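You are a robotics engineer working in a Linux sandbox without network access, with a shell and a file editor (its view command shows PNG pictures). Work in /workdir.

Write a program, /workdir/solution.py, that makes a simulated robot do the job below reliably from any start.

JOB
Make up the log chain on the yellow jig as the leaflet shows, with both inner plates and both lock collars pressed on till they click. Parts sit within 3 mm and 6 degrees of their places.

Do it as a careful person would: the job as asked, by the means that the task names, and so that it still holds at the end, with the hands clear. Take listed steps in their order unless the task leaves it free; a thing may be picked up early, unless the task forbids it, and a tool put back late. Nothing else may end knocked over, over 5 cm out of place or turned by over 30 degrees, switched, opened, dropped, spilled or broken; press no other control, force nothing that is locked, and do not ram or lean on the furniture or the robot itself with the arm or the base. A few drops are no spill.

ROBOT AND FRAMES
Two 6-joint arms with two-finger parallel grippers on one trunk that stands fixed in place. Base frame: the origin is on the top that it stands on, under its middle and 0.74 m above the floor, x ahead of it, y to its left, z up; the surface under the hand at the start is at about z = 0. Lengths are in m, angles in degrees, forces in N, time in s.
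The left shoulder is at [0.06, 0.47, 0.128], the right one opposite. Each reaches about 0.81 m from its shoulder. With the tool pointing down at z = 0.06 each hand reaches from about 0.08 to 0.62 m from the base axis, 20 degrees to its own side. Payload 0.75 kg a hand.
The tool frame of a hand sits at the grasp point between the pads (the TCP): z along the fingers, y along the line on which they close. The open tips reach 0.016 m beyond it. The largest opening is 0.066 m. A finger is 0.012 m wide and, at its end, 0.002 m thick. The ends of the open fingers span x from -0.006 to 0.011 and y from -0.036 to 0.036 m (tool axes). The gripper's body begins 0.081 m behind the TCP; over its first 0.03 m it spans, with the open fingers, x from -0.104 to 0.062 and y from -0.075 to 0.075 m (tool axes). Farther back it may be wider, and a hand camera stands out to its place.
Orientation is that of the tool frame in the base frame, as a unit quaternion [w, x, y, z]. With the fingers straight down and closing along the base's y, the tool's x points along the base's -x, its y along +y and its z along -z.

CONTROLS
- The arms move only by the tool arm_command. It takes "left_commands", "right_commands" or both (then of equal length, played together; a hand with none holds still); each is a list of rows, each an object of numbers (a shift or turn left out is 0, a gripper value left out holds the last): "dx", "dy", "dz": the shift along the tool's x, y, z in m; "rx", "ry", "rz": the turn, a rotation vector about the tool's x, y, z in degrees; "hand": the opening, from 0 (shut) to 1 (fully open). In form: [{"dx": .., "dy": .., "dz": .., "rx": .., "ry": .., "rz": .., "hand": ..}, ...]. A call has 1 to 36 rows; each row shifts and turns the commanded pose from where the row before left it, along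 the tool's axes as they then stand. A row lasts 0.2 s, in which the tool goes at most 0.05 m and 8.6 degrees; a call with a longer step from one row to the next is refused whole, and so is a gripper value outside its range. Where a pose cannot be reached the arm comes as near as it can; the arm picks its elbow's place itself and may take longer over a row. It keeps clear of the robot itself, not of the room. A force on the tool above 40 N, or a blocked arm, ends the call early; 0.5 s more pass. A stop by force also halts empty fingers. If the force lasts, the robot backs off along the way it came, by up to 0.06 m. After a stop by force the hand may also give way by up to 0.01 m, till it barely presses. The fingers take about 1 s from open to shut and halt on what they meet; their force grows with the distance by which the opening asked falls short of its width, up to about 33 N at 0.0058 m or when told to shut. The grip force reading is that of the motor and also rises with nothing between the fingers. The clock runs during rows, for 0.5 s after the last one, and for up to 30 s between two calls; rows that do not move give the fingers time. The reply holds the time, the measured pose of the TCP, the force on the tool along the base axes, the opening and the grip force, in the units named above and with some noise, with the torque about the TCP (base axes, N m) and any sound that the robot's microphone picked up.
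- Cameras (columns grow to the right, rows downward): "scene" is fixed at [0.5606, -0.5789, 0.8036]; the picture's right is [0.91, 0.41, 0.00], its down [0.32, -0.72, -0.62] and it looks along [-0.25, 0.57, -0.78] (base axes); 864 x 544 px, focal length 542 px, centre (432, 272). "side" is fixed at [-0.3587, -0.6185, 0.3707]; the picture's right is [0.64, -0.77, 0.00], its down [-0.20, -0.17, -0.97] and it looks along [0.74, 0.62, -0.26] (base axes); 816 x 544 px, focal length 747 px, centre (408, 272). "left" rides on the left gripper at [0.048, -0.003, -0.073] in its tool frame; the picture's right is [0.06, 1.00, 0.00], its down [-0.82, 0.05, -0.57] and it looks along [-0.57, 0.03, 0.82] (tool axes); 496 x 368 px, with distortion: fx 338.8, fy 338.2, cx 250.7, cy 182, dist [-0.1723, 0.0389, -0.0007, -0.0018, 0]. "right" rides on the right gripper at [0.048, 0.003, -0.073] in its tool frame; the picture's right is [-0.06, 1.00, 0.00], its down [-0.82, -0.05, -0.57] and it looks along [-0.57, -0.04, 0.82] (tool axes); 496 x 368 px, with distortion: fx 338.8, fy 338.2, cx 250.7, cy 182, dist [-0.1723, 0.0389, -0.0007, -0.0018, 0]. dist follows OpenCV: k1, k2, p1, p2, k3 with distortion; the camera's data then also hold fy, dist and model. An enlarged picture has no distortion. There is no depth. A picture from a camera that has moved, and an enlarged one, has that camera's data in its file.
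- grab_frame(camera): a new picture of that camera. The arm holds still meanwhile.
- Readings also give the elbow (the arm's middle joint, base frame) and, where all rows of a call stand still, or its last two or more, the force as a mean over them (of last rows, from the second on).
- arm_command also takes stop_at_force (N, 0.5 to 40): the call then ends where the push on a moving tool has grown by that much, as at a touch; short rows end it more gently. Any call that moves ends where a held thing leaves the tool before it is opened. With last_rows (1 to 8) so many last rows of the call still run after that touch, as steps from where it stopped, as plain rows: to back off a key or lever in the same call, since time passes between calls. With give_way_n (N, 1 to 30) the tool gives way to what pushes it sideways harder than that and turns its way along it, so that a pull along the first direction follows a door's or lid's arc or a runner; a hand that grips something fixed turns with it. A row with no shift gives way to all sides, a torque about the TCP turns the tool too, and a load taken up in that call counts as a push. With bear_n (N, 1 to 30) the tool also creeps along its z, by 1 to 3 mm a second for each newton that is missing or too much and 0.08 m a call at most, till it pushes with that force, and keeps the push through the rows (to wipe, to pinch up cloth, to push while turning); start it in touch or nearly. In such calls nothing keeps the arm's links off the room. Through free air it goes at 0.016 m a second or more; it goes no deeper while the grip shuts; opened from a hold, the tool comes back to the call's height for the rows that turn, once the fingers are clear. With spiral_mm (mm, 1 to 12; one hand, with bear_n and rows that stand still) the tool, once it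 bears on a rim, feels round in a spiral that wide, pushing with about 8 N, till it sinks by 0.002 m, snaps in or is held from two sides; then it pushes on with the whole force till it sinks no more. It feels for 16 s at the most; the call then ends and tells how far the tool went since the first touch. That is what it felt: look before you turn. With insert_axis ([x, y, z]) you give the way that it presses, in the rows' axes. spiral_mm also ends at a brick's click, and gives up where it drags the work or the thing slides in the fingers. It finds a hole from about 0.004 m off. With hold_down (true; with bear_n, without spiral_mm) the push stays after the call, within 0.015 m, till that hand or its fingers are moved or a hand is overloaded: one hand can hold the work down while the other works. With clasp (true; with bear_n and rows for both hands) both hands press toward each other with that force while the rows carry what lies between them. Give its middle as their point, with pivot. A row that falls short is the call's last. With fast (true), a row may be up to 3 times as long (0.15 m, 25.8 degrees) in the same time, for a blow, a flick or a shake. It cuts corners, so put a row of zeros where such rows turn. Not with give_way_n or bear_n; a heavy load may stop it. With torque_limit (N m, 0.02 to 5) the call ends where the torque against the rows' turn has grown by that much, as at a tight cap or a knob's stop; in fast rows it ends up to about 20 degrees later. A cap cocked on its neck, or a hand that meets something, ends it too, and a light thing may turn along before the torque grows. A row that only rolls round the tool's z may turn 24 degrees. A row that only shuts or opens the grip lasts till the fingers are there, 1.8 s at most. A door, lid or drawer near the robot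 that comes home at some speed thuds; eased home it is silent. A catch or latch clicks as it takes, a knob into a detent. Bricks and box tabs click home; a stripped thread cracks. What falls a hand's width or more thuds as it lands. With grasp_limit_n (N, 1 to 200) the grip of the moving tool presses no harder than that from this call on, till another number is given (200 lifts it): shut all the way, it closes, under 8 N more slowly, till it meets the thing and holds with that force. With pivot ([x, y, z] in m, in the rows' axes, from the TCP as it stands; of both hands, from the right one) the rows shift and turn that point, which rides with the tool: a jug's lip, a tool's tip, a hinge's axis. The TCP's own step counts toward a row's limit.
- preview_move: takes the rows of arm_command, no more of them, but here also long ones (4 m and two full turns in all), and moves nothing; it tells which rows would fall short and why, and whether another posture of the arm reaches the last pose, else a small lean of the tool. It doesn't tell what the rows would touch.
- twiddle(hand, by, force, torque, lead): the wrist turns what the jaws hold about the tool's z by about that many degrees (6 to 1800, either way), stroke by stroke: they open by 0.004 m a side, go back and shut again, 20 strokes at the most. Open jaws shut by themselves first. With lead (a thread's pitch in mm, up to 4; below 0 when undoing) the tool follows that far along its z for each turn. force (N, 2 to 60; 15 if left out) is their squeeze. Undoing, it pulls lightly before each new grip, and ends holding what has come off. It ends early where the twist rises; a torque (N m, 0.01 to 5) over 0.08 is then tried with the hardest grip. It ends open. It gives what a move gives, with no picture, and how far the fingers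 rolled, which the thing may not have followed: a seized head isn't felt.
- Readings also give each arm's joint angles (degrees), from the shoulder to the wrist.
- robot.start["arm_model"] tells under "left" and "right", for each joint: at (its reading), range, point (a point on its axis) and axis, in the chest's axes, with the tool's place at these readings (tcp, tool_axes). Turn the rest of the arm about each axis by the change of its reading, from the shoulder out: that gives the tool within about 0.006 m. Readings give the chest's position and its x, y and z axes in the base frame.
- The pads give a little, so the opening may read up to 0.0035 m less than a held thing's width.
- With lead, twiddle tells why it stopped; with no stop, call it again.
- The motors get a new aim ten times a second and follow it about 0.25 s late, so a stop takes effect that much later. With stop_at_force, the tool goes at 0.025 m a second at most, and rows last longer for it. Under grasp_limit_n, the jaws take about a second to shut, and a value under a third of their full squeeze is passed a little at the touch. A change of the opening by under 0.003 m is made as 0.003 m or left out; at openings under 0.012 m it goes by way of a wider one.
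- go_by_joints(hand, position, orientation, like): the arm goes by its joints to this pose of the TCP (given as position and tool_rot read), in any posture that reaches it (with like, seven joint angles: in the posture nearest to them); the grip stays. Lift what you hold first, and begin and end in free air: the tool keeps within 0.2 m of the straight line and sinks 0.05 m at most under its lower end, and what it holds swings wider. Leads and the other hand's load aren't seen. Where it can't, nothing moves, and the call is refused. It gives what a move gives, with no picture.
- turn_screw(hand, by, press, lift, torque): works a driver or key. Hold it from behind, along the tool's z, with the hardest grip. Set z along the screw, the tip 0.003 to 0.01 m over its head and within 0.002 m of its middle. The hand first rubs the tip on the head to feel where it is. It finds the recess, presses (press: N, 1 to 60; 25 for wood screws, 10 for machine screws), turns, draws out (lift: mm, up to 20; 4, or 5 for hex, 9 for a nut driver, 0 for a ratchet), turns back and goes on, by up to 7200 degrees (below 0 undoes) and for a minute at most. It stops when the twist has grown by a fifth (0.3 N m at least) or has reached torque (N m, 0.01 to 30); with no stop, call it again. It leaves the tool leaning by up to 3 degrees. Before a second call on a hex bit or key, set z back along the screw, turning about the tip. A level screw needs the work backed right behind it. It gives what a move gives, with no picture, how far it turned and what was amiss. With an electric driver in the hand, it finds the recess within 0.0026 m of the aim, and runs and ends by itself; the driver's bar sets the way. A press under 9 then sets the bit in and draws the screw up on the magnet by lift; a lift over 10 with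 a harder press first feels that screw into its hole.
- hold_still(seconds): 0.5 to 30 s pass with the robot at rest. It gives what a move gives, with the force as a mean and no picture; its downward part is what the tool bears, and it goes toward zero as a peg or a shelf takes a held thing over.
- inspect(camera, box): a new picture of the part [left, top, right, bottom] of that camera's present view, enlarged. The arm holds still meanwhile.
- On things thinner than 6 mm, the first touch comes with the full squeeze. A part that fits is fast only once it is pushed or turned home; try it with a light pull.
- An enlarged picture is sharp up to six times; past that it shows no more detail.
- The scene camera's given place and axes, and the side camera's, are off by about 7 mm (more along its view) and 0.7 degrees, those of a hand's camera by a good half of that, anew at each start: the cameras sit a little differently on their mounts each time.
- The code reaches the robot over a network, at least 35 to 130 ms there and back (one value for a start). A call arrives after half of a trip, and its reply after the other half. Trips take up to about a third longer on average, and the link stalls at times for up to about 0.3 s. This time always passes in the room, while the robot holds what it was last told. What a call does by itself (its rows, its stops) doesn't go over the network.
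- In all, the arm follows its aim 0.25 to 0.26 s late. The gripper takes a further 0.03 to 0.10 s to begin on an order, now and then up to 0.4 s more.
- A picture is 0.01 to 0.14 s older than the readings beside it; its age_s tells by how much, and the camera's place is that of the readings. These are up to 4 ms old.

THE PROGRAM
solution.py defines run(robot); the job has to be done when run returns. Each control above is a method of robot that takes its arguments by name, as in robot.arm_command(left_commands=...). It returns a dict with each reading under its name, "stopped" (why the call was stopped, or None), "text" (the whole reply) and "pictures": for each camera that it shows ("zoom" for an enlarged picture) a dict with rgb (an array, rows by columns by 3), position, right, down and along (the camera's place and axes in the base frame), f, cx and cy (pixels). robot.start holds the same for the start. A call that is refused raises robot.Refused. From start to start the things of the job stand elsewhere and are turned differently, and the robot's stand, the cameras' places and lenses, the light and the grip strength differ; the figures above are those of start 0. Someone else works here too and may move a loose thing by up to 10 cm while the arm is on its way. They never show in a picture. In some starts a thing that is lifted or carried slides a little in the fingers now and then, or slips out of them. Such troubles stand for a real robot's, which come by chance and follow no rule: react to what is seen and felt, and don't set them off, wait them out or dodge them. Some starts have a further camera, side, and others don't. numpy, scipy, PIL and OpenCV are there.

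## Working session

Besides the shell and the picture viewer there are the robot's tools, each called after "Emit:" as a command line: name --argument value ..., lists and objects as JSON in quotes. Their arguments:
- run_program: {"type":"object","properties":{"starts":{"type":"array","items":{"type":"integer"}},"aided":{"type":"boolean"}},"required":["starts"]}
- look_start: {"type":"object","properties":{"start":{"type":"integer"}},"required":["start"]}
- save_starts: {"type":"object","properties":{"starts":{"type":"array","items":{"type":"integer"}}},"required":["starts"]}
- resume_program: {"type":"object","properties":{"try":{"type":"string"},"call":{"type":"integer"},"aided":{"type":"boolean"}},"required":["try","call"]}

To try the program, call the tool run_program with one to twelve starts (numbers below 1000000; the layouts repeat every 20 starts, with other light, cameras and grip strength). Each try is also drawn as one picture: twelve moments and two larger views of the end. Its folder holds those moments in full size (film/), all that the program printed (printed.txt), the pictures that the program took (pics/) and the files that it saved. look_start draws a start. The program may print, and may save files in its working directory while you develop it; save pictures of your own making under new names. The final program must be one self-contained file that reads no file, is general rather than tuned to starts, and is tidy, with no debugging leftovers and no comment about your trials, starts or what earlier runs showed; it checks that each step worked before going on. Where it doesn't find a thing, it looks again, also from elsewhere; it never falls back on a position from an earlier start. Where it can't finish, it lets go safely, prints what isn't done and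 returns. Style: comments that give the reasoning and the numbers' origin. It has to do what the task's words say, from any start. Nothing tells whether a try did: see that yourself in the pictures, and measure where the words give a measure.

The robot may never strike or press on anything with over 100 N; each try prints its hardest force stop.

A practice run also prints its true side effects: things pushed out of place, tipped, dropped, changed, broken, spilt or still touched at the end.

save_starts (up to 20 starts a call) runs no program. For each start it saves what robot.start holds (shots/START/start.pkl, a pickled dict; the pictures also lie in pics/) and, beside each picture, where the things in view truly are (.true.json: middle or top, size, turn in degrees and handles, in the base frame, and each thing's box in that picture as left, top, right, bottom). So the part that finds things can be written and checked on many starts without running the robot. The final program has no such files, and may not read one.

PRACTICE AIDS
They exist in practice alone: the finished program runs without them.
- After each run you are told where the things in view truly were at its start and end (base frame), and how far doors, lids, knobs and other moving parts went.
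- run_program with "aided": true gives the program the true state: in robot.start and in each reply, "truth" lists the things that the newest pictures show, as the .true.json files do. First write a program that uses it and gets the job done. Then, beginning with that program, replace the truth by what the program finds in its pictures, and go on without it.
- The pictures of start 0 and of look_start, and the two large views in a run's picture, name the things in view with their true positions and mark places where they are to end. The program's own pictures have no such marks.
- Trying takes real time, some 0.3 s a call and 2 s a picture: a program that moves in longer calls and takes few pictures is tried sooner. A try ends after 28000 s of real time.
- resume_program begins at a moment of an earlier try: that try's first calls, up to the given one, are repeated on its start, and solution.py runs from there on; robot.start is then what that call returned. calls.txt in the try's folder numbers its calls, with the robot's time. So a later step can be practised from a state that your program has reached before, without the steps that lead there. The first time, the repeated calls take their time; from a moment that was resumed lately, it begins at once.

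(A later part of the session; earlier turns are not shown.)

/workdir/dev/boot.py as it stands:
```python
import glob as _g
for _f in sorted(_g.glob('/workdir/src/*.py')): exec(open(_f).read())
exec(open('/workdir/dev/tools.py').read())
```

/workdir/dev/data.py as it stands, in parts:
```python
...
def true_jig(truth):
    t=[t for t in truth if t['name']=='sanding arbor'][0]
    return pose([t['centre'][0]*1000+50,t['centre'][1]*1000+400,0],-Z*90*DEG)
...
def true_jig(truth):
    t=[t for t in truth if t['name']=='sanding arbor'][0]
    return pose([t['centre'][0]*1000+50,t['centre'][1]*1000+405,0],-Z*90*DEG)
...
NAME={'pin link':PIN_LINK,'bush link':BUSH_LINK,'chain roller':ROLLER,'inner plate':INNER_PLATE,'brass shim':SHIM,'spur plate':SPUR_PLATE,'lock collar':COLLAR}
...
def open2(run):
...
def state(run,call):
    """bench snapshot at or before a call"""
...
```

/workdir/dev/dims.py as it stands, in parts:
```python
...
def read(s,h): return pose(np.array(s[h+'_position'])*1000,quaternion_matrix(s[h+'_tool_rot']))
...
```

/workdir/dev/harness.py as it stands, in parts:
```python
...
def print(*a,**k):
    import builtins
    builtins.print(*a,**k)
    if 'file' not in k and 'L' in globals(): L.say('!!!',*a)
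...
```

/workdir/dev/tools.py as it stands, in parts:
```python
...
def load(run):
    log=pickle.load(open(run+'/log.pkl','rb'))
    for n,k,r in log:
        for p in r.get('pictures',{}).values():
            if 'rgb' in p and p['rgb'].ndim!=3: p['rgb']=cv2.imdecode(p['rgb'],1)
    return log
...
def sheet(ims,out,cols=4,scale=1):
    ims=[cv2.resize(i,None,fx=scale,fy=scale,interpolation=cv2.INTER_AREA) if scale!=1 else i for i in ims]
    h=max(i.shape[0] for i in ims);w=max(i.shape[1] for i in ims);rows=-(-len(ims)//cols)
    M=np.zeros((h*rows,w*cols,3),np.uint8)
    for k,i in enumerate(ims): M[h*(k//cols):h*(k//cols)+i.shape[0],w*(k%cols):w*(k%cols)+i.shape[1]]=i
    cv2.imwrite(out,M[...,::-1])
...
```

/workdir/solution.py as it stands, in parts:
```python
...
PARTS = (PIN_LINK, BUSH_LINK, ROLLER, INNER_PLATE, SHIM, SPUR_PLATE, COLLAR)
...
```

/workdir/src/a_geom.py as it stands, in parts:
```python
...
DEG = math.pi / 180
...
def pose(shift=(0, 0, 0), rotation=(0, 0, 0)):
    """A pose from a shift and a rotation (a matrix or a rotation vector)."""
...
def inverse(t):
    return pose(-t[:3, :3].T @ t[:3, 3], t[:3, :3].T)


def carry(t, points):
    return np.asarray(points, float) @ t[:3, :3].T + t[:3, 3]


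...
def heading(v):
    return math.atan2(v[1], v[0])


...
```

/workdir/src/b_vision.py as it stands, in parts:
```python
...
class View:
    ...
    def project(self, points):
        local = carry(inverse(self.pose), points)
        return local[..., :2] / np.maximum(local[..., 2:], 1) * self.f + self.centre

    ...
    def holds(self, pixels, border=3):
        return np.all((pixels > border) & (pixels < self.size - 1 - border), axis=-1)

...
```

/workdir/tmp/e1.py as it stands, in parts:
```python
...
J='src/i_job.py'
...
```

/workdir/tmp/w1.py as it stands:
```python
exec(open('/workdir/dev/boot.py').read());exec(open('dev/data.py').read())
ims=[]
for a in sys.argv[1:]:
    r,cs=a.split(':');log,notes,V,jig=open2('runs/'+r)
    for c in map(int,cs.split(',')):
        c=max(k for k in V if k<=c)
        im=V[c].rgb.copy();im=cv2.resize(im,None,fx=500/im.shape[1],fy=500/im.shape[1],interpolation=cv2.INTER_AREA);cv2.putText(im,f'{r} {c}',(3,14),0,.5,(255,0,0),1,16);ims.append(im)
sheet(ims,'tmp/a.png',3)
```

```bash
cd /workdir && cat > tmp/w2.py <<'E'
exec(open('/workdir/dev/boot.py').read());exec(open('dev/data.py').read())
# crops round a true place, in all views that hold it
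run=sys.argv[1];a,b=map(int,sys.argv[2].split('-'));p=np.array(list(map(float,sys.argv[3].split(','))));R=float(sys.argv[4])
log,notes,V,jig=open2('runs/'+run);tj=true_jig(log[0][2]['truth']) if any(t['name']=='sanding arbor' for t in log[0][2]['truth']) else None
print('jig',jig.pose[:3,3],heading(jig.pose[:3,0])/DEG,tj[:3,3] if tj is not None else None)
if tj is not None: p=carry(jig.pose@inverse(tj),p)
print('bench place',p);ims=[]
for c in V:
    v=V[c]
    if a<=c<=b and v.holds(v.project(p)):
        px=v.project(p);r=R*v.f/np.linalg.norm(v.eye-p)
        M=np.array([[r/125,0,px[0]-r],[0,r/125,px[1]-r]])
        im=cv2.warpAffine(v.rgb,M,(250,250),flags=cv2.INTER_CUBIC|cv2.WARP_INVERSE_MAP);cv2.putText(im,f'{c} {v.side}',(3,14),0,.5,(255,0,0),1,16);ims.append(im)
sheet(ims[:18],sys.argv[5],6)
E
OPENBLAS_NUM_THREADS=1 python3 tmp/w2.py 018_start8 431-506 489,-187,13 90 tmp/a.png; OPENBLAS_NUM_THREADS=1 python3 tmp/w2.py 018_start11 400-490 475,132,10 50 tmp/b.png; python3 -c "
import cv2,numpy as np
a=cv2.imread('/workdir/tmp/a.png');b=cv2.imread('/workdir/tmp/b.png');cv2.imwrite('/workdir/tmp/a.png',np.vstack([a[:500],b[:500]]))" && echo ok
```

```text
jig [355.11  23.27  -0.  ] -90.21252814428084 [355.  25.   0.]
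bench place [ 488.32 -189.22   13.  ]
jig [357.81  23.35   0.  ] -90.57638375842974 [355.  25.   0.]
bench place [478.88 129.14  10.  ]Traceback (most recent call last):
  File "/workdir/tmp/w2.py", line 14, in <module>
    sheet(ims[:18],sys.argv[5],6)
    ~~~~~^^^^^^^^^^^^^^^^^^^^^^^^
  File "<string>", line 21, in sheet
ValueError: max() iterable argument is empty
Traceback (most recent call last):
  File "<string>", line 3, in <module>
    a=cv2.imread('/workdir/tmp/a.png');b=cv2.imread('/workdir/tmp/b.png');cv2.imwrite('/workdir/tmp/a.png',np.vstack([a[:500],b[:500]]))
                                                                                                           ~~~~~~~~~^^^^^^^^^^^^^^^^^^^
ValueError: all the input array dimensions except for the concatenation axis must match exactly, but along dimension 1, the array at index 0 has size 1500 and the array at index 1 has size 1984
```

```bash
cd /workdir; tail -32 runs/018_start11/trace.txt | cut -c1-170
```

```text
443 781s === advance shim 1
451 798s found [(array([ 563., -481.,   17.]), 14, 0.63)]
451 798s grip 0.93 right [ 563. -481.   17.] lean 5 partlean 14 gap 35.00 tips 14.85 q [-2. 49. 60.  3. 72. 25.] cpu 0.08
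453 802s  close []
453 802s !!! shim: it isn't where it was
453 802s === advance shim 1
461 819s found [(array([ 578., -476.,    5.]), 13, 0.63)]
461 819s grip 0.91 right [ 578. -476.    5.] lean 3 partlean 13 gap 35.00 tips 3.51 q [-1. 53. 55.  1. 73. 42.] cpu 0.25
463 823s  close []
463 823s !!! shim: it isn't where it was
463 823s === advance shim 1
471 840s found [(array([ 563., -481.,   17.]), 14, 0.63)]
471 840s grip 0.92 right [ 563. -481.   17.] lean 4 partlean 14 gap 35.00 tips 14.91 q [-2. 49. 60.  3. 71. 25.] cpu 0.08
473 844s  close []
473 844s !!! shim: it isn't where it was
473 844s === advance shim 1
481 861s found [(array([ 563., -481.,   17.]), 14, 0.64)]
481 861s grip 0.92 right [ 563. -481.   17.] lean 4 partlean 14 gap 35.00 tips 14.93 q [-2. 49. 60.  2. 72. 26.] cpu 0.08
483 865s  close []
483 865s !!! shim: it isn't where it was
483 865s === advance shim 1
491 882s found [(array([ 563., -481.,   17.]), 14, 0.64)]
491 882s grip 0.92 right [ 563. -481.   17.] lean 4 partlean 14 gap 35.00 tips 14.88 q [-2. 49. 60.  3. 71. 25.] cpu 0.09
493 886s  close []
493 886s !!! shim: it isn't where it was
493 886s === advance shim 1
501 903s found [(array([ 563., -481.,   17.]), 14, 0.63)]
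501 903s grip 0.91 right [ 563. -481.   17.] lean 4 partlean 14 gap 35.00 tips 15.07 q [-2. 49. 61.  2. 71. 25.] cpu 0.08
503 906s  close []
503 906s !!! shim: it isn't where it was
503 906s !!! Giving up: it isn't where it was. Not done: shim, spur plate, lock collar.
504 909s !!! real 1924 cpu 132
```

View /workdir/tmp/a.png

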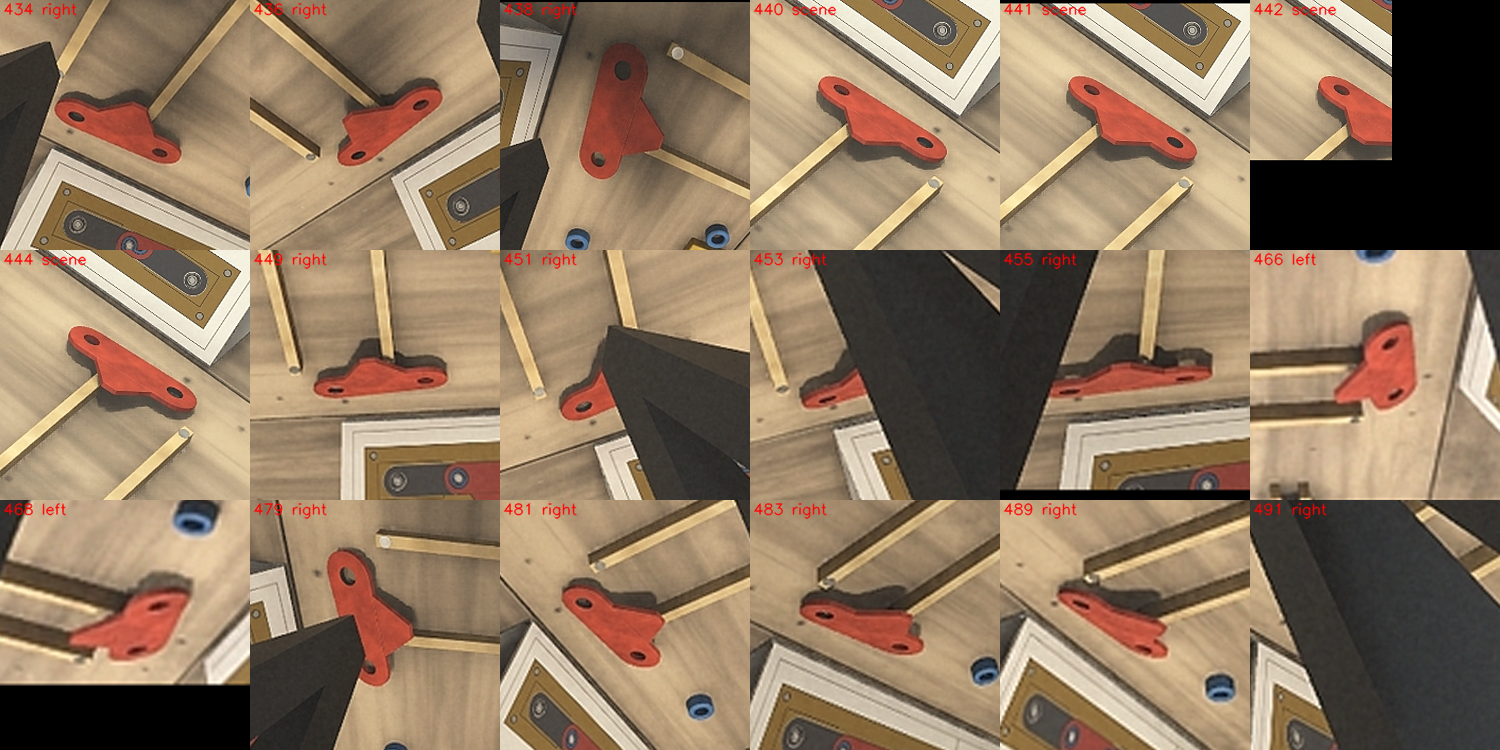

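```bash
cd /workdir && awk '$1>=400 && $1<=443' runs/018_start11/trace.txt | cut -c1-170; echo; awk '$1>=370 && $1<=430' runs/018_start19/trace.txt | cut -c1-170
```

```text
400 706s  lower short 0.48 miss 0.66 F [-0.1 -0.2  2.4]
401 707s  gap 32.00 -> 31.70 0.0
404 711s  chain 0.57 [0.85 0.72 0.69] drift [-0.29  0.18  0.5 ] [0.   0.03 0.  ]
404 711s  verify 0.69 [-0.15 -0.25 -0.14] [ 1.35 -0.57 -0.06]
404 711s === advance shim 1
404 711s grip 0.97 right [ 440. -474.    5.] lean 7 partlean 16 gap 35.00 tips 3.48 q [-1. 31. 94.  1. 59.  4.] cpu 0.26
407 716s  close []
407 716s !!! shim: it isn't where it was
407 716s === advance shim 1
409 719s found [(array([ 405., -477.,   59.]), 0, 0.62)]
409 719s grip 0.83 right [ 405. -477.   59.] lean 0 partlean 0 gap 35.00 tips 58.14 q [ -0.  16. 104.  -1.  58.  -5.] cpu 0.07
411 721s  close [('shim', 0.65, 400.0, -477.7, 70.9, 2)]
411 721s grip 0.83 right [ 400. -478.   71.] lean 2 partlean 2 gap 35.00 tips 69.43 q [ -0.  13. 105.  -1.  58.  -2.] cpu 0.07
414 728s  settle 0.20
415 728s !!! shim: it isn't between the fingers
415 728s === advance shim 1
417 730s found [(array([ 427., -479.,   20.]), 39, 0.52)]
417 730s grip 3.65 right [ 427. -479.   20.] lean 19 partlean 39 gap 35.00 tips 16.84 q [ -6.  15. 117.  17.  30. -36.] cpu 0.19
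419 734s  close []
419 734s !!! shim: it isn't where it was
419 734s === advance shim 1
421 736s found [(array([ 402., -479.,   57.]), 0, 0.6)]
421 736s grip 0.83 right [ 402. -479.   57.] lean 0 partlean 0 gap 35.00 tips 56.12 q [ -1.  15. 105.  -1.  58.  -5.] cpu 0.07
423 739s  close []
423 739s !!! shim: it isn't where it was
423 739s === advance shim 1
431 756s found [(array([ 563., -481.,   17.]), 14, 0.63)]
431 756s grip 0.92 right [ 563. -481.   17.] lean 4 partlean 14 gap 35.00 tips 14.89 q [-2. 49. 61.  3. 71. 25.] cpu 0.08
433 760s  close []
433 760s !!! shim: it isn't where it was
433 760s === advance shim 1
441 777s found [(array([ 563., -481.,   17.]), 14, 0.63)]
441 777s grip 0.92 right [ 563. -481.   17.] lean 4 partlean 14 gap 35.00 tips 14.92 q [-2. 49. 60.  3. 72. 25.] cpu 0.08
443 781s  close []
443 781s !!! shim: it isn't where it was
443 781s === advance shim 1

370 662s  gap 35 -> 34.70 0.0
373 665s  chain 0.56 [0.81 0.   0.74] drift [ 0.25 -0.3   0.17] [ 0.11 -0.17  0.05]
373 665s  verify 0.83 [-0.61  0.46 -0.96] [-0.12 -0.31 -0.1 ]
373 665s === advance inner plate 2
373 665s grip 0.04 right [ 249. -264.   11.] lean 0 partlean 0 gap 41.60 tips 5.66 q [ 49.  13. 119.  -2.  48. -45.] cpu 0.01
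375 668s  close [('inner ', 0.46, 250.7, -263.1, 5.4, 4)]
375 668s grip 0.09 right [ 251. -263.    5.] lean 4 partlean 4 gap 41.60 tips 0.00 q [ 48.  12. 122.   0.  43. -49.] cpu 0.01
377 673s  settle 1.06
378 673s  last look [ 0.5   0.37 -0.52]
379 676s  settle 0.58
380 678s  lower short 1.42 miss 0.56 F [-1.6 -1.3 13.2]
381 679s  gap 0 -> 3.00 32.8
382 681s  gap 41.60 -> 40.30 0.0
382 681s !!! inner plate: the fingers closed to 3 mm
383 683s === advance inner plate 2
383 683s grip 0.05 right [ 362. -271.   14.] lean 0 partlean 0 gap 41.60 tips 9.00 q [ 35.  26. 101.  -2.  54. -58.] cpu 0.01
385 685s  close [('shim', 0.79, 446.2, -184.0, 1.3, 0), ('inner ', 0.62, 361.7, -271.1, 14.0, 0), ('spur p', np.float64(0.69), 446.2, -272.5, 14.0, 0)]
385 685s grip 0.06 right [ 362. -271.   14.] lean 0 partlean 0 gap 41.60 tips 9.00 q [ 35.  26. 101.  -2.  54. -59.] cpu 0.01
387 690s  settle 0.75
388 690s  last look [ 0.57 -0.09  0.54]
390 693s  lower short -0.34 miss 1.14 F [0.3 0.7 1.3]
391 694s  gap 0 -> 31.00 32.8
393 696s  in hand 0.86 [ 2.82  0.01 11.45] [  0.08  -0.04 -57.3 ] gap 31.00
393 696s placing (np.float64(0.02), array([357., -98.,  47.]))
395 701s  settle 1.08
396 701s  in hand 0.85 [ 2.82  0.01 11.45] [  0.08  -0.04 -57.3 ] gap 31.00
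396 701s  chain 0.66 [0.6  0.   0.77] drift [-0.12 -0.26  0.48] [ 0.05 -0.07  0.08]
396 701s  sight off [-0.49 -0.15 26.89 -0.16 -0.15 26.83]
398 709s  settle 0.22
399 709s  in hand 0.75 [ 2.82  0.01 11.45] [  0.08  -0.04 -57.3 ] gap 31.00
399 709s  chain 0.67 [0.34 0.   0.77] drift [ 0.16 -0.43  0.67] [ 0.07 -0.08  0.03]
399 709s  sight off [-0.04  0.15  7.74  0.06  0.15  7.68]
403 713s  lower short 0.81 miss 0.61 F [-0.6  0.   7.7]
404 714s  gap 38.60 -> 38.90 0.0
407 718s  chain 0.67 [0.81 0.   0.81] drift [-0.37 -0.56  0.66] [-0.07 -0.01 -0.  ]
407 718s  verify 0.71 [-0.14  0.58 -0.03] [ 0.19 -0.2  -0.31]
407 718s === advance inner plate 2
407 718s press with right lean 0
409 723s  settle 0.86
410 723s  chain 0.72 [0.68 0.   0.79] drift [-0.26 -0.11  1.17] [ 0.08  0.02 -0.11]
411 726s  settle 0.63
413 729s  lower short -0.61 miss 1.42 F [0.  1.1 2.2]
418 732s   ## None ['heard: snap']
418 733s  pressed True at [ 0.9  -0.84 -2.08] F [ 1.   2.8 22.4]
419 735s === advance inner plate 1
419 735s grip 2.42 right [ 251. -263.    5.] lean 6 partlean 4 gap 41.60 tips 0.48 q [ 53.  18. 115.  -8.  52. -36.] cpu 0.06
421 738s  close []
421 738s !!! inner plate: it isn't where it was
421 738s === advance inner plate 1
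425 747s found [(array([ 382., -447.,   49.]), 0, 0.56)]
425 747s grip 2.63 right [ 382. -447.   49.] lean 10 partlean 0 gap 41.60 tips 44.15 q [ 15.  17. 106. -13.  61. -75.] cpu 0.07
427 753s  close []
427 753s !!! inner plate: it isn't where it was
427 753s === advance inner plate 1
```

```bash
cd /workdir && OPENBLAS_NUM_THREADS=1 python3 tmp/w1.py 018_start11:409,415,418,420 018_start19:375,379 018_start17:560,563,568 018_start15:529 018_start17:483,514 && echo ok
```

```text
ok
```

View /workdir/tmp/a.png

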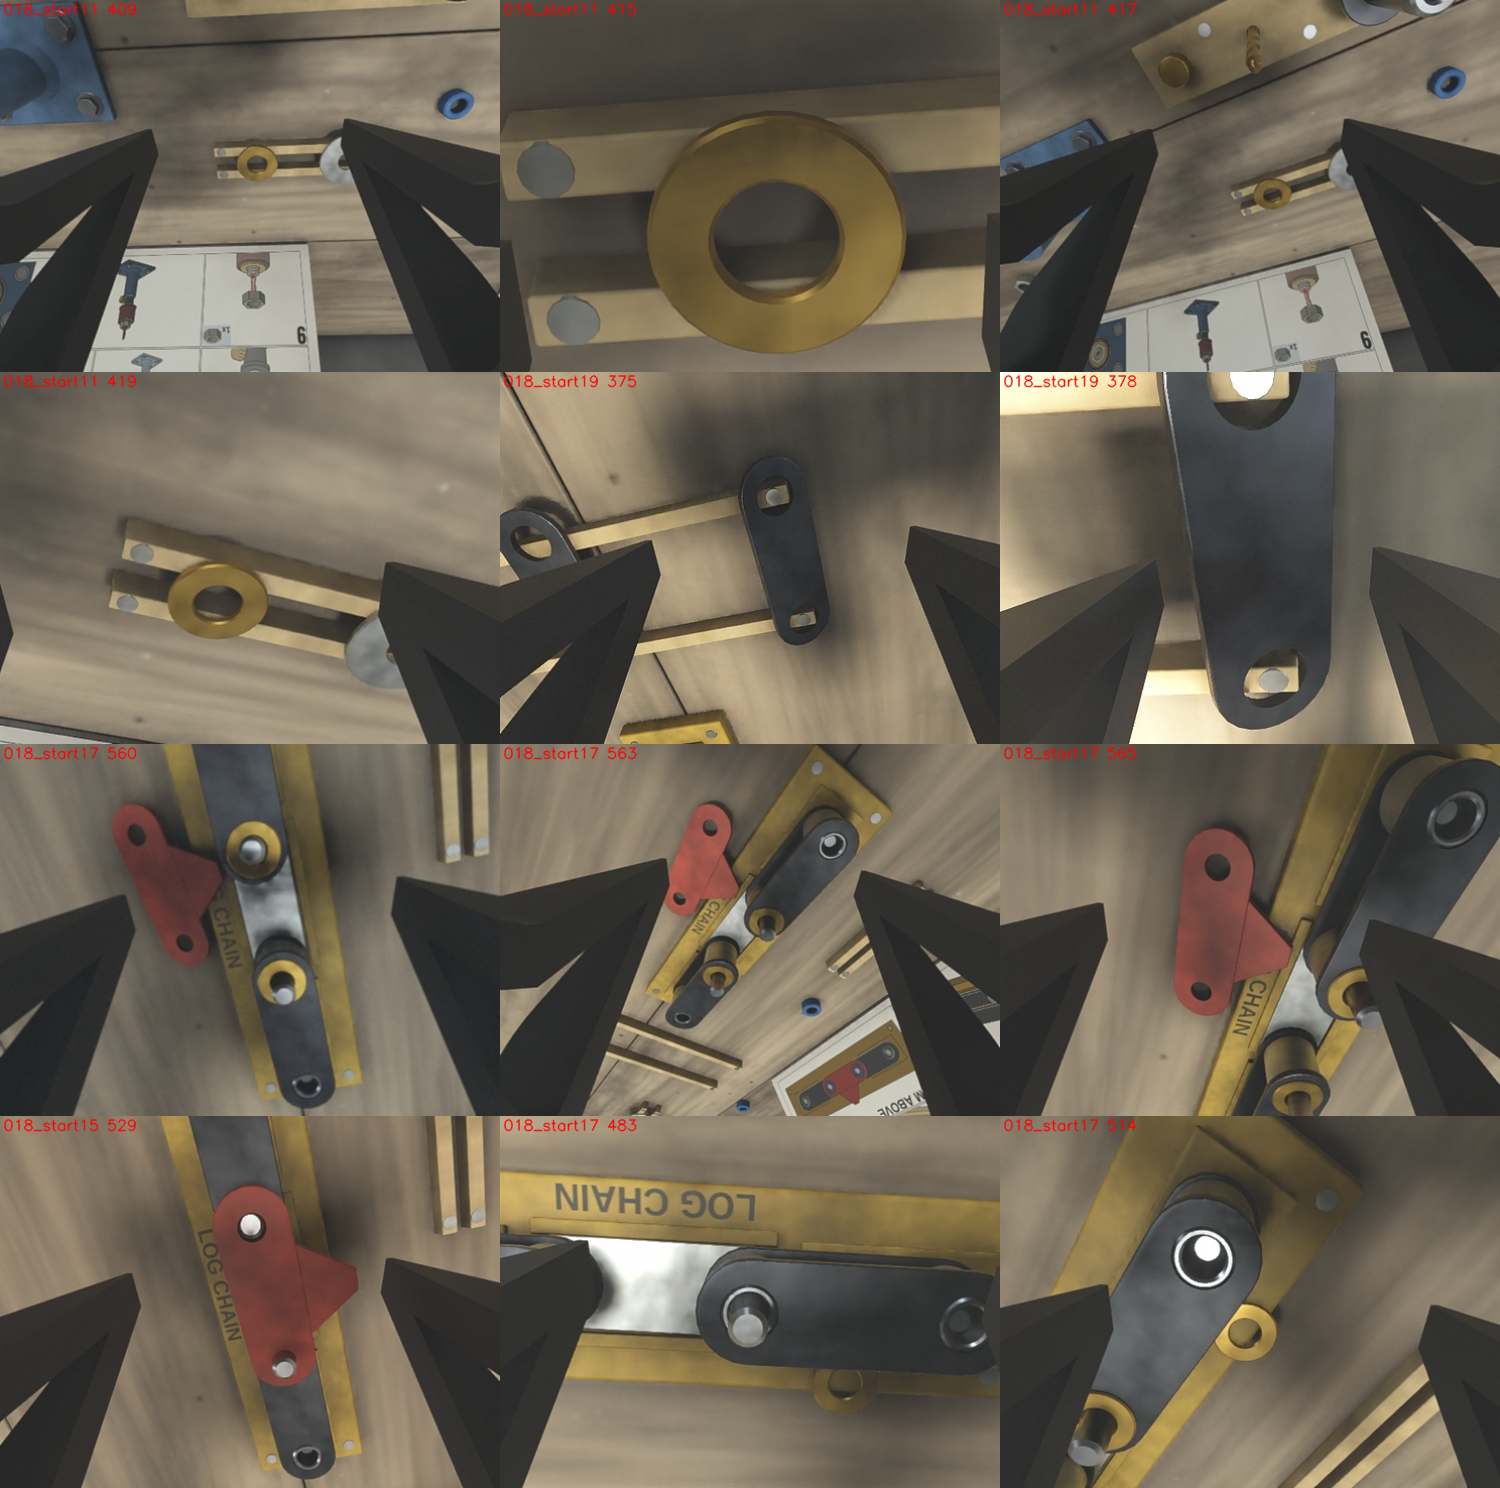

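```bash
cd /workdir && cat > tmp/w3.py <<'E'
exec(open('/workdir/dev/boot.py').read());exec(open('dev/data.py').read())
import json,collections
R=collections.defaultdict(list)
for s in range(20):
    T={}
    for f in glob.glob(f'shots/{s}/**/*.true.json',recursive=True):
        j=json.load(open(f));j=j if isinstance(j,list) else j.get('things',j)
        for t in j: T[t['name'],round(t['centre'][0]*1000),round(t['centre'][1]*1000)]=t
    try: J=true_jig(list(T.values()))[:3,3]
    except Exception as e: print(s,'no arbor');continue
    for (n,x,y),t in T.items(): R[n].append((x-J[0],y-J[1],t['centre'][2]*1000,x,y,*np.array(t['size'])*1000))
for n,a in R.items():
    a=np.array(a);print('%-22s'%n,len(a),'dx',a[:,0].min(),a[:,0].max(),'dy',a[:,1].min(),a[:,1].max(),'x',a[:,3].min(),a[:,3].max(),'y',a[:,4].min(),a[:,4].max(),'size',np.median(a[:,5:],0))
E
OPENBLAS_NUM_THREADS=1 python3 tmp/w3.py
```

```text
pin link               20 dx -258.0 176.0 dy -30.0 355.0 x 47.0 531.0 y -5.0 384.0 size [98. 32. 57.]
bush link              40 dx -268.0 195.0 dy -107.0 346.0 x 59.0 514.0 y -32.0 397.0 size [98. 32. 35.]
chain roller           80 dx -253.0 173.0 dy -274.0 344.0 x 52.0 528.0 y -204.0 419.0 size [28. 28. 26.]
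brass shim             40 dx -238.0 239.0 dy -281.0 326.0 x 67.0 544.0 y -206.0 389.0 size [25. 25.  2.]
spur plate             20 dx 73.0 179.0 dy -274.0 -197.0 x 332.0 534.0 y -264.0 -156.0 size [98. 56.  4.]
inner plate            40 dx -176.0 31.0 dy -281.0 -122.0 x 166.0 386.0 y -270.0 -55.0 size [98. 32.  4.]
lock collar            40 dx -10.0 198.0 dy -349.0 249.0 x 303.0 553.0 y -352.0 259.0 size [21. 21. 11.]
sanding arbor          20 dx -50.0 -50.0 dy -405.0 -405.0 x 205.0 305.0 y -430.0 -330.0 size [ 33.  33. 110.]
leaflet                13 dx 261.0 293.0 dy -34.0 93.0 x 516.0 648.0 y -25.0 118.0 size [420. 193. 265.]
wide washer            3 dx 80.0 80.0 dy -425.0 -425.0 x 385.0 435.0 y -450.0 -400.0 size [47. 47.  3.]
pilot drill            4 dx -50.0 -50.0 dy -465.0 -465.0 x 305.0 305.0 y -440.0 -390.0 size [  6.   6. 110.]
```

```bash
cd /workdir && grep -E "grip .* gap (20.90|26.40|15.90|21.40)" runs/01[4-8]*/trace.txt | cut -c1-150 | head -20; echo; for d in runs/01[678]_*; do awk -v d=$d '/=== advance/{k=$5" "$6} k=="pin link" && /verify|sight off|lower short|wiggle/{a[++n]=$0} END{print d; for(i=(n>4?n-3:1);i<=n;i++) print "   ",substr(a[i],1,90)}' $d/trace.txt; done | grep -v "lower short.*xx" | awk '/^runs/{printf "\n%s",$0;next} /verify/{printf " | %s",$0}' | cut -c1-150
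```

```text
runs/016_start1/trace.txt:117 209s grip 3.78 left [169. 363.  28.] lean 10 partlean 0 gap 20.90 tips 45.03 q [-59.  -7. 132.  10.  63.  37.] cpu 0.14
runs/016_start1/trace.txt:119 211s grip 3.78 left [168. 362.  28.] lean 10 partlean 0 gap 20.90 tips 45.00 q [-60.  -7. 132.  10.  63.  37.] cpu 0.14
runs/016_start1/trace.txt:171 301s grip 5.64 left [116. 102.  18.] lean 20 partlean 0 gap 26.40 tips 23.62 q [-72.  13. 118. -24.  41.  75.] cpu 0.38
runs/016_start1/trace.txt:173 304s grip 5.65 left [117. 101.  17.] lean 20 partlean 0 gap 26.40 tips 23.00 q [-72.  13. 118. -24.  41.  76.] cpu 0.25
runs/016_start6/trace.txt:82 154s grip 5.60 left [ 99. 107.  28.] lean 20 partlean 0 gap 20.90 tips 45.00 q [-73.  19. 105. -19.  43.  63.] cpu 0.23
runs/016_start6/trace.txt:82 154s grip 5.60 left [ 99. 107.  28.] lean 20 partlean 0 gap 20.90 tips 45.00 q [-73.  19. 105. -19.  43.  63.] cpu 0.40
runs/016_start6/trace.txt:84 160s grip 5.15 left [ 99. 108.  28.] lean 10 partlean 0 gap 20.90 tips 45.00 q [-74.  26.  93. -10.  60. -80.] cpu 0.17
runs/017_start1/trace.txt:80 104s grip 2.30 left [170. 363.  29.] lean 10 partlean 0 gap 20.90 tips 45.89 q [-42.  -8. 133.  -6.  63. -42.] cpu 0.09
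runs/017_start1/trace.txt:82 163s grip 2.29 left [170. 363.  29.] lean 10 partlean 0 gap 20.90 tips 45.00 q [-42.  -8. 133.  -6.  62. -42.] cpu 0.06
runs/017_start1/trace.txt:139 258s grip 4.16 left [116. 102.  18.] lean 20 partlean 0 gap 26.40 tips 23.50 q [-72.  31.  91. -20.  64. -67.] cpu 0.17
runs/017_start1/trace.txt:141 262s grip 4.17 left [115. 101.  17.] lean 20 partlean 0 gap 26.40 tips 23.00 q [-72.  32.  91. -20.  64. -67.] cpu 0.11
runs/017_start6/trace.txt:80 102s grip 4.11 left [ 98. 106.  28.] lean 20 partlean 0 gap 20.90 tips 44.59 q [-74.  19. 105. -18.  42.  63.] cpu 0.19
runs/017_start6/trace.txt:82 161s grip 4.10 left [ 99. 106.  29.] lean 20 partlean 0 gap 20.90 tips 45.00 q [-73.  19. 105. -18.  43.  63.] cpu 0.10
runs/018_start15/trace.txt:154 279s grip 5.37 left [ 86. 294.  20.] lean 10 partlean 0 gap 26.40 tips 25.45 q [-70.  -3. 134.  -0.  59. -11.] cpu 0.21
runs/018_start15/trace.txt:156 283s grip 5.36 left [ 86. 294.  18.] lean 10 partlean 0 gap 26.40 tips 23.00 q [-70.  -3. 134.  -1.  58. -10.] cpu 0.20
runs/018_start17/trace.txt:80 100s grip 2.22 left [149. -16.  28.] lean 10 partlean 0 gap 20.90 tips 44.88 q [-74.  36.  77. -10.  68. -71.] cpu 0.09
runs/018_start17/trace.txt:82 161s grip 3.03 left [149. -17.  29.] lean 10 partlean 0 gap 20.90 tips 45.00 q [-74.  35.  79. -11.  65. -86.] cpu 0.07
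runs/018_start3/trace.txt:102 196s grip 1.66 left [327.  63.  42.] lean 6 partlean 6 gap 20.90 tips 58.02 q [-55.  36.  74.   1.  74. -53.] cpu 0.10
runs/018_start3/trace.txt:104 199s grip 1.58 left [324.  64.  41.] lean 0 partlean 0 gap 20.90 tips 57.00 q [-57.  34.  79.   6.  69. -57.] cpu 0.09
runs/018_start3/trace.txt:107 204s grip 1.66 left [326.  64.  43.] lean 6 partlean 6 gap 20.90 tips 58.79 q [-55.  36.  74.   1.  75. -53.] cpu 0.08


runs/016_start0 |     118 218s  verify 0.76 [ 0.02 -0.29  0.28] [ 0.05 -0.14 -0.58]
runs/016_start1 |     149 266s  verify 0.89 [0.94 0.38 0.75] [ 0.05 -0.07  0.54]
runs/016_start2
runs/016_start6
runs/017_start0 |     103 192s  verify 0.76 [ 0.88 -0.39  0.33] [ 0.05 -0.17  0.38]
runs/017_start1 |     115 219s  verify 0.80 [0.16 0.78 0.68] [ 0.13 -0.04 -0.04]
runs/017_start2 |     109 215s  verify 0.80 [-0.61 -0.58  0.4 ] [ 0.05 -0.18  0.1 ]
runs/017_start6 |     125 244s  verify 0.77 [0.1  0.78 0.44] [-0.09 -0.1  -0.04]
runs/018_start10 |     99 189s  verify 0.76 [-0.31  0.27  0.27] [0.04 0.06 0.3 ]
runs/018_start11 |     103 194s  verify 0.78 [ 0.84 -0.    0.71] [ 0.09 -0.08  0.11]
runs/018_start14 |     104 200s  verify 0.77 [ 0.12 -0.09  0.43] [ 0.08 -0.19 -0.04]
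runs/018_start15 |     112 213s  verify 0.78 [0.61 0.21 0.77] [ 0.07 -0.11  0.11]
runs/018_start17 |     113 215s  verify 0.81 [0.99 0.12 0.59] [-0.31  0.13  0.28]
runs/018_start18 |     102 201s  verify 0.78 [ 1.   -0.44  0.4 ] [ 0.12 -0.11  0.17]
runs/018_start19 |     106 210s  verify 0.78 [2.05 0.05 2.46] [ 0.06 -2.47 -0.16]
runs/018_start3 |     141 266s  verify 0.81 [-0.88 -0.21  0.45] [-0.18  0.12 -0.35]
runs/018_start4 |     111 217s  verify 0.82 [0.77 0.   0.75] [ 0.07 -0.05 -0.25]
runs/018_start5 |     103 207s  verify 0.72 [ 0.27 -0.21  0.59] [ 0.05 -0.14 -0.25]
runs/018_start7 |     103 203s  verify 0.78 [ 1.08 -0.1   0.57] [ 0.1  -0.1   0.45]
runs/018_start8 |     128 234s  verify 0.82 [-0.09  0.05  0.54] [-0.18  0.16  0.01]
```

```bash
cd /workdir && for s in 018_start3 018_start8 018_start19 017_start6; do echo == $s; awk '/=== advance/{k=$5" "$6; c++} k=="pin link"' runs/$s/trace.txt | grep -E "in hand|sight|lower|wiggle|verify|gap|!!!|placing" | head -17 | cut -c1-120; done
```

```text
== 018_start3
80 104s grip 4.81 left [ 70. 232.  29.] lean 20 partlean 0 gap 41.60 tips 0.00 q [-73.   9. 131. -21.  48. -61.] cpu 0.2
82 166s grip 4.80 left [ 70. 232.  29.] lean 20 partlean 0 gap 41.60 tips -0.00 q [-73.   8. 132. -21.  48. -62.] cpu 0.
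86 173s  lower short 1.60 miss 1.20 F [ 2.5  2.3 13.3]
87 175s  gap 0 -> 31.40 32.9
89 176s  in hand 0.80 [11.13 -0.04 21.13] [ 19.74  -0.05 -53.79] gap 31.40
89 176s placing (np.float64(1.43), array([325.,  64.,  12.]))
92 184s  in hand 0.77 [10.72 -0.03 21.92] [ 22.34  -0.12 -52.76] gap 31.40
92 184s  sight off [-0.42 -1.05  8.36 -0.34 -0.95 11.97]
94 187s  in hand 0.82 [10.72 -0.03 21.92] [ 22.34  -0.12 -52.76] gap 31.40
94 187s  sight off [-0.23 -0.35  8.34 -0.29 -0.35  8.49]
98 191s  lower short 1.27 miss 1.34 F [ 1.6 -4.3  8.5]
99 192s  gap 38.60 -> 38.40 0.4
102 196s  verify 0.70 [ 0.68 -1.45  1.82] [-6.16 -0.01 -0.09]
102 196s !!! pin link: it hasn't gone home
102 196s grip 1.66 left [327.  63.  42.] lean 6 partlean 6 gap 20.90 tips 58.02 q [-55.  36.  74.   1.  74. -53.] cpu 0.
104 199s grip 1.58 left [324.  64.  41.] lean 0 partlean 0 gap 20.90 tips 57.00 q [-57.  34.  79.   6.  69. -57.] cpu 0.
107 204s grip 1.66 left [326.  64.  43.] lean 6 partlean 6 gap 20.90 tips 58.79 q [-55.  36.  74.   1.  75. -53.] cpu 0.
== 018_start8
80 104s grip 0.74 left [240. 132.  29.] lean 0 partlean 0 gap 41.60 tips -0.00 q [-62.  27. 100.  -3.  50.  25.] cpu 0.0
82 167s grip 0.57 left [240. 132.  29.] lean 0 partlean 0 gap 41.60 tips -0.00 q [-62.  27. 100.  -3.  50.  25.] cpu 0.0
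88 176s  lower short 0.81 miss 1.24 F [-0.2  1.2 11.1]
89 177s  gap 0 -> 31.50 32.8
91 179s  in hand 0.75 [ 4.83  0.1  15.77] [ -0.17  -0.19 -57.3 ] gap 31.50
91 179s placing (np.float64(0.65), array([355.,  23.,  12.]))
94 184s  in hand 0.76 [ 4.83  0.1  15.77] [ -0.17  -0.19 -57.3 ] gap 31.50
94 184s  sight off [-0.9  -0.1   8.62 -0.95 -0.1   8.65]
97 191s  in hand 0.76 [ 4.83  0.1  15.77] [ -0.17  -0.19 -57.3 ] gap 31.50
97 191s  sight off [-0.45  0.22  6.93 -0.34  0.22  7.07]
99 193s  lower short 0.19 miss 0.94 F [-1.5  2.7  3.6]
100 194s  gap 38.60 -> 38.10 0.2
103 198s  verify 0.74 [ 0.19 -1.6   2.39] [-6.1   0.   -0.16]
103 198s !!! pin link: it hasn't gone home
103 198s grip 1.66 left [357.  23.  43.] lean 6 partlean 6 gap 20.90 tips 58.60 q [-51.  47.  55.  -8.  79. -50.] cpu 0.
105 201s grip 1.56 left [355.  23.  40.] lean 0 partlean 0 gap 20.90 tips 57.00 q [-54.  43.  61.  -3.  73. -54.] cpu 0.
108 206s grip 1.67 left [356.  23.  43.] lean 6 partlean 6 gap 20.90 tips 58.84 q [-51.  47.  55.  -8.  79. -51.] cpu 0.
== 018_start19
80 107s grip 1.64 left [395. 238.  29.] lean 10 partlean 0 gap 41.60 tips 0.00 q [-29.  32.  93. -12.  58. 101.] cpu 0.0
82 168s grip 1.59 left [395. 237.  29.] lean 10 partlean 0 gap 41.60 tips -0.00 q [ -38.   31.   95.   12.   56. -101.] 
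89 183s  lower short 0.75 miss 1.47 F [-1.8  0.5 10. ]
90 184s  gap 0 -> 31.40 32.6
92 186s  in hand 0.73 [ 5.49  0.1  16.44] [ -9.74  -0.11 -56.46] gap 31.40
92 186s placing (np.float64(0.98), array([358., -31.,  12.]))
95 195s  in hand 0.74 [ 5.49  0.1  16.44] [ -9.74  -0.11 -56.46] gap 31.40
95 195s  sight off [-0.15 -0.77  9.38  0.05 -0.78  9.45]
98 201s  in hand 0.75 [ 5.49  0.1  16.44] [ -9.74  -0.11 -56.46] gap 31.40
98 201s  sight off [ 0.07 -0.16  5.89 -0.03 -0.16  5.5 ]
102 205s  lower short 0.42 miss 0.82 F [ 2.5 -2.   5.9]
103 206s  gap 38.60 -> 38.30 0.1
106 210s  verify 0.78 [2.05 0.05 2.46] [ 0.06 -2.47 -0.16]
== 017_start6
80 102s grip 4.11 left [ 98. 106.  28.] lean 20 partlean 0 gap 20.90 tips 44.59 q [-74.  19. 105. -18.  42.  63.] cpu 0.
82 161s grip 4.10 left [ 99. 106.  29.] lean 20 partlean 0 gap 20.90 tips 45.00 q [-73.  19. 105. -18.  43.  63.] cpu 0.
86 168s  lower short -0.57 miss 1.58 F [ 0.9 -0.2  2.7]
87 169s  gap 0 -> 10.10 33.0
89 171s  in hand 0.77 [ 23.2  -32.99  58.1 ] [-19.68   0.03 -53.81] gap 10.10
89 171s placing (np.float64(1.1), array([299.,  40.,  12.]))
92 181s  in hand 0.79 [ 23.2  -32.99  58.1 ] [-19.68   0.03 -53.81] gap 10.10
92 181s  sight off [-0.87 -0.83  9.13 -0.7  -0.83  9.65]
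96 190s  in hand 0.81 [ 23.39 -32.76  58.08] [-19.76  -0.19 -53.78] gap 10.10
96 190s  sight off [-0.49  0.5   6.98 -0.2   0.5   6.74]
102 205s  in hand 0.83 [ 23.39 -32.76  58.08] [-19.76  -0.19 -53.78] gap 10.10
102 205s  sight off [ 0.54 -0.28  7.88  0.38 -0.28  7.64]
104 207s  lower short 4.14 miss 1.18 F [-0.4  1.2  8.1]
105 211s  wiggle 3 at [ 0.11 -0.83  3.84] F [-0.6 -1.   8.5]
106 214s  wiggle 4.50 at [-0.38 -0.94  3.24] F [0.4 0.  5.5]
106 214s !!! pin link: it stops 3 mm short
107 216s placing (np.float64(1.1), array([299.,  40.,  12.]))
```

```bash
cd /workdir && mkdir -p old && cp -r src old/src_018 && cat > tmp/mk_close.py <<'E'
# collect all close looks of the aided runs into a test set
exec(open('/workdir/dev/boot.py').read());exec(open('dev/data.py').read())
out=[]
for run in sys.argv[2:]:
    log,notes,V,jig=open2(run);tr=open(run+'/trace.txt').read().split('\n')
    if not any(r.get('truth') for _,_,r in log): continue
    tj=true_jig(log[0][2]['truth']);toB=jig.pose@inverse(tj)
    for c in [int(l.split()[0]) for l in tr if '  close [' in l]:
        B=state(run,c);v=V[c];prev=[n for n in notes if n[1]=='loose' and n[0]<c][-1]
        sn=max(k for k in (int(f.split('_')[-1][:-4]) for f in glob.glob(run+'/state_*.pkl')) if k<=c)
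        loose=[(k,p,s,e) for k,p,s,e in prev[2]] if prev[0]>sn else [(p.kind.name,p.pose,p.score,p.evidence) for p in B.loose]
        K={k.name:k for k in PARTS}
        if not loose: continue
        i=int(np.argmin([np.linalg.norm(v.project(carry(p,K[k].centre))-v.size/2) for k,p,s,e in loose]))
        T=[(NAME[t['name']].name,carry(toB,np.array(t['centre'])*1000),t['tilt'],t['yaw']) for t in log[c][2].get('truth',[]) if t['name'] in NAME]
        pic=dict(log[c][2]['pictures']['zoom']);pic['rgb']=cv2.imencode('.png',pic['rgb'])[1]
        gap=[n[5] for n in notes if n[0]==c and n[1]=='look'][0]
        out.append(dict(run=run[5:],call=c,pic=pic,pose=v.pose,table=v.table,tool=v.blinds[0].pose,gap=gap,jig=jig.pose,fix=[(f.kind.name,f.pose) for f in B.fixtures],chain=[(p.kind.name,p.pose) for p in B.chain],loose=loose,target=i,truth=T))
    print(run,len(out),flush=True)
pickle.dump(out,open(sys.argv[1],'wb'))
E
OPENBLAS_NUM_THREADS=1 python3 tmp/mk_close.py tmp/close1.pkl runs/017_* runs/018_* 2>&1 | tail -4; ls -la tmp/close1.pkl; df -h /workdir | tail -1
```

```text
runs/018_start4 243
runs/018_start5 260
runs/018_start7 278
runs/018_start8 293
-rw-r--r-- 1 agent agent 67150317 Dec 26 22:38 tmp/close1.pkl
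/dev/vda        252G  4.6G   77G   6% /
```

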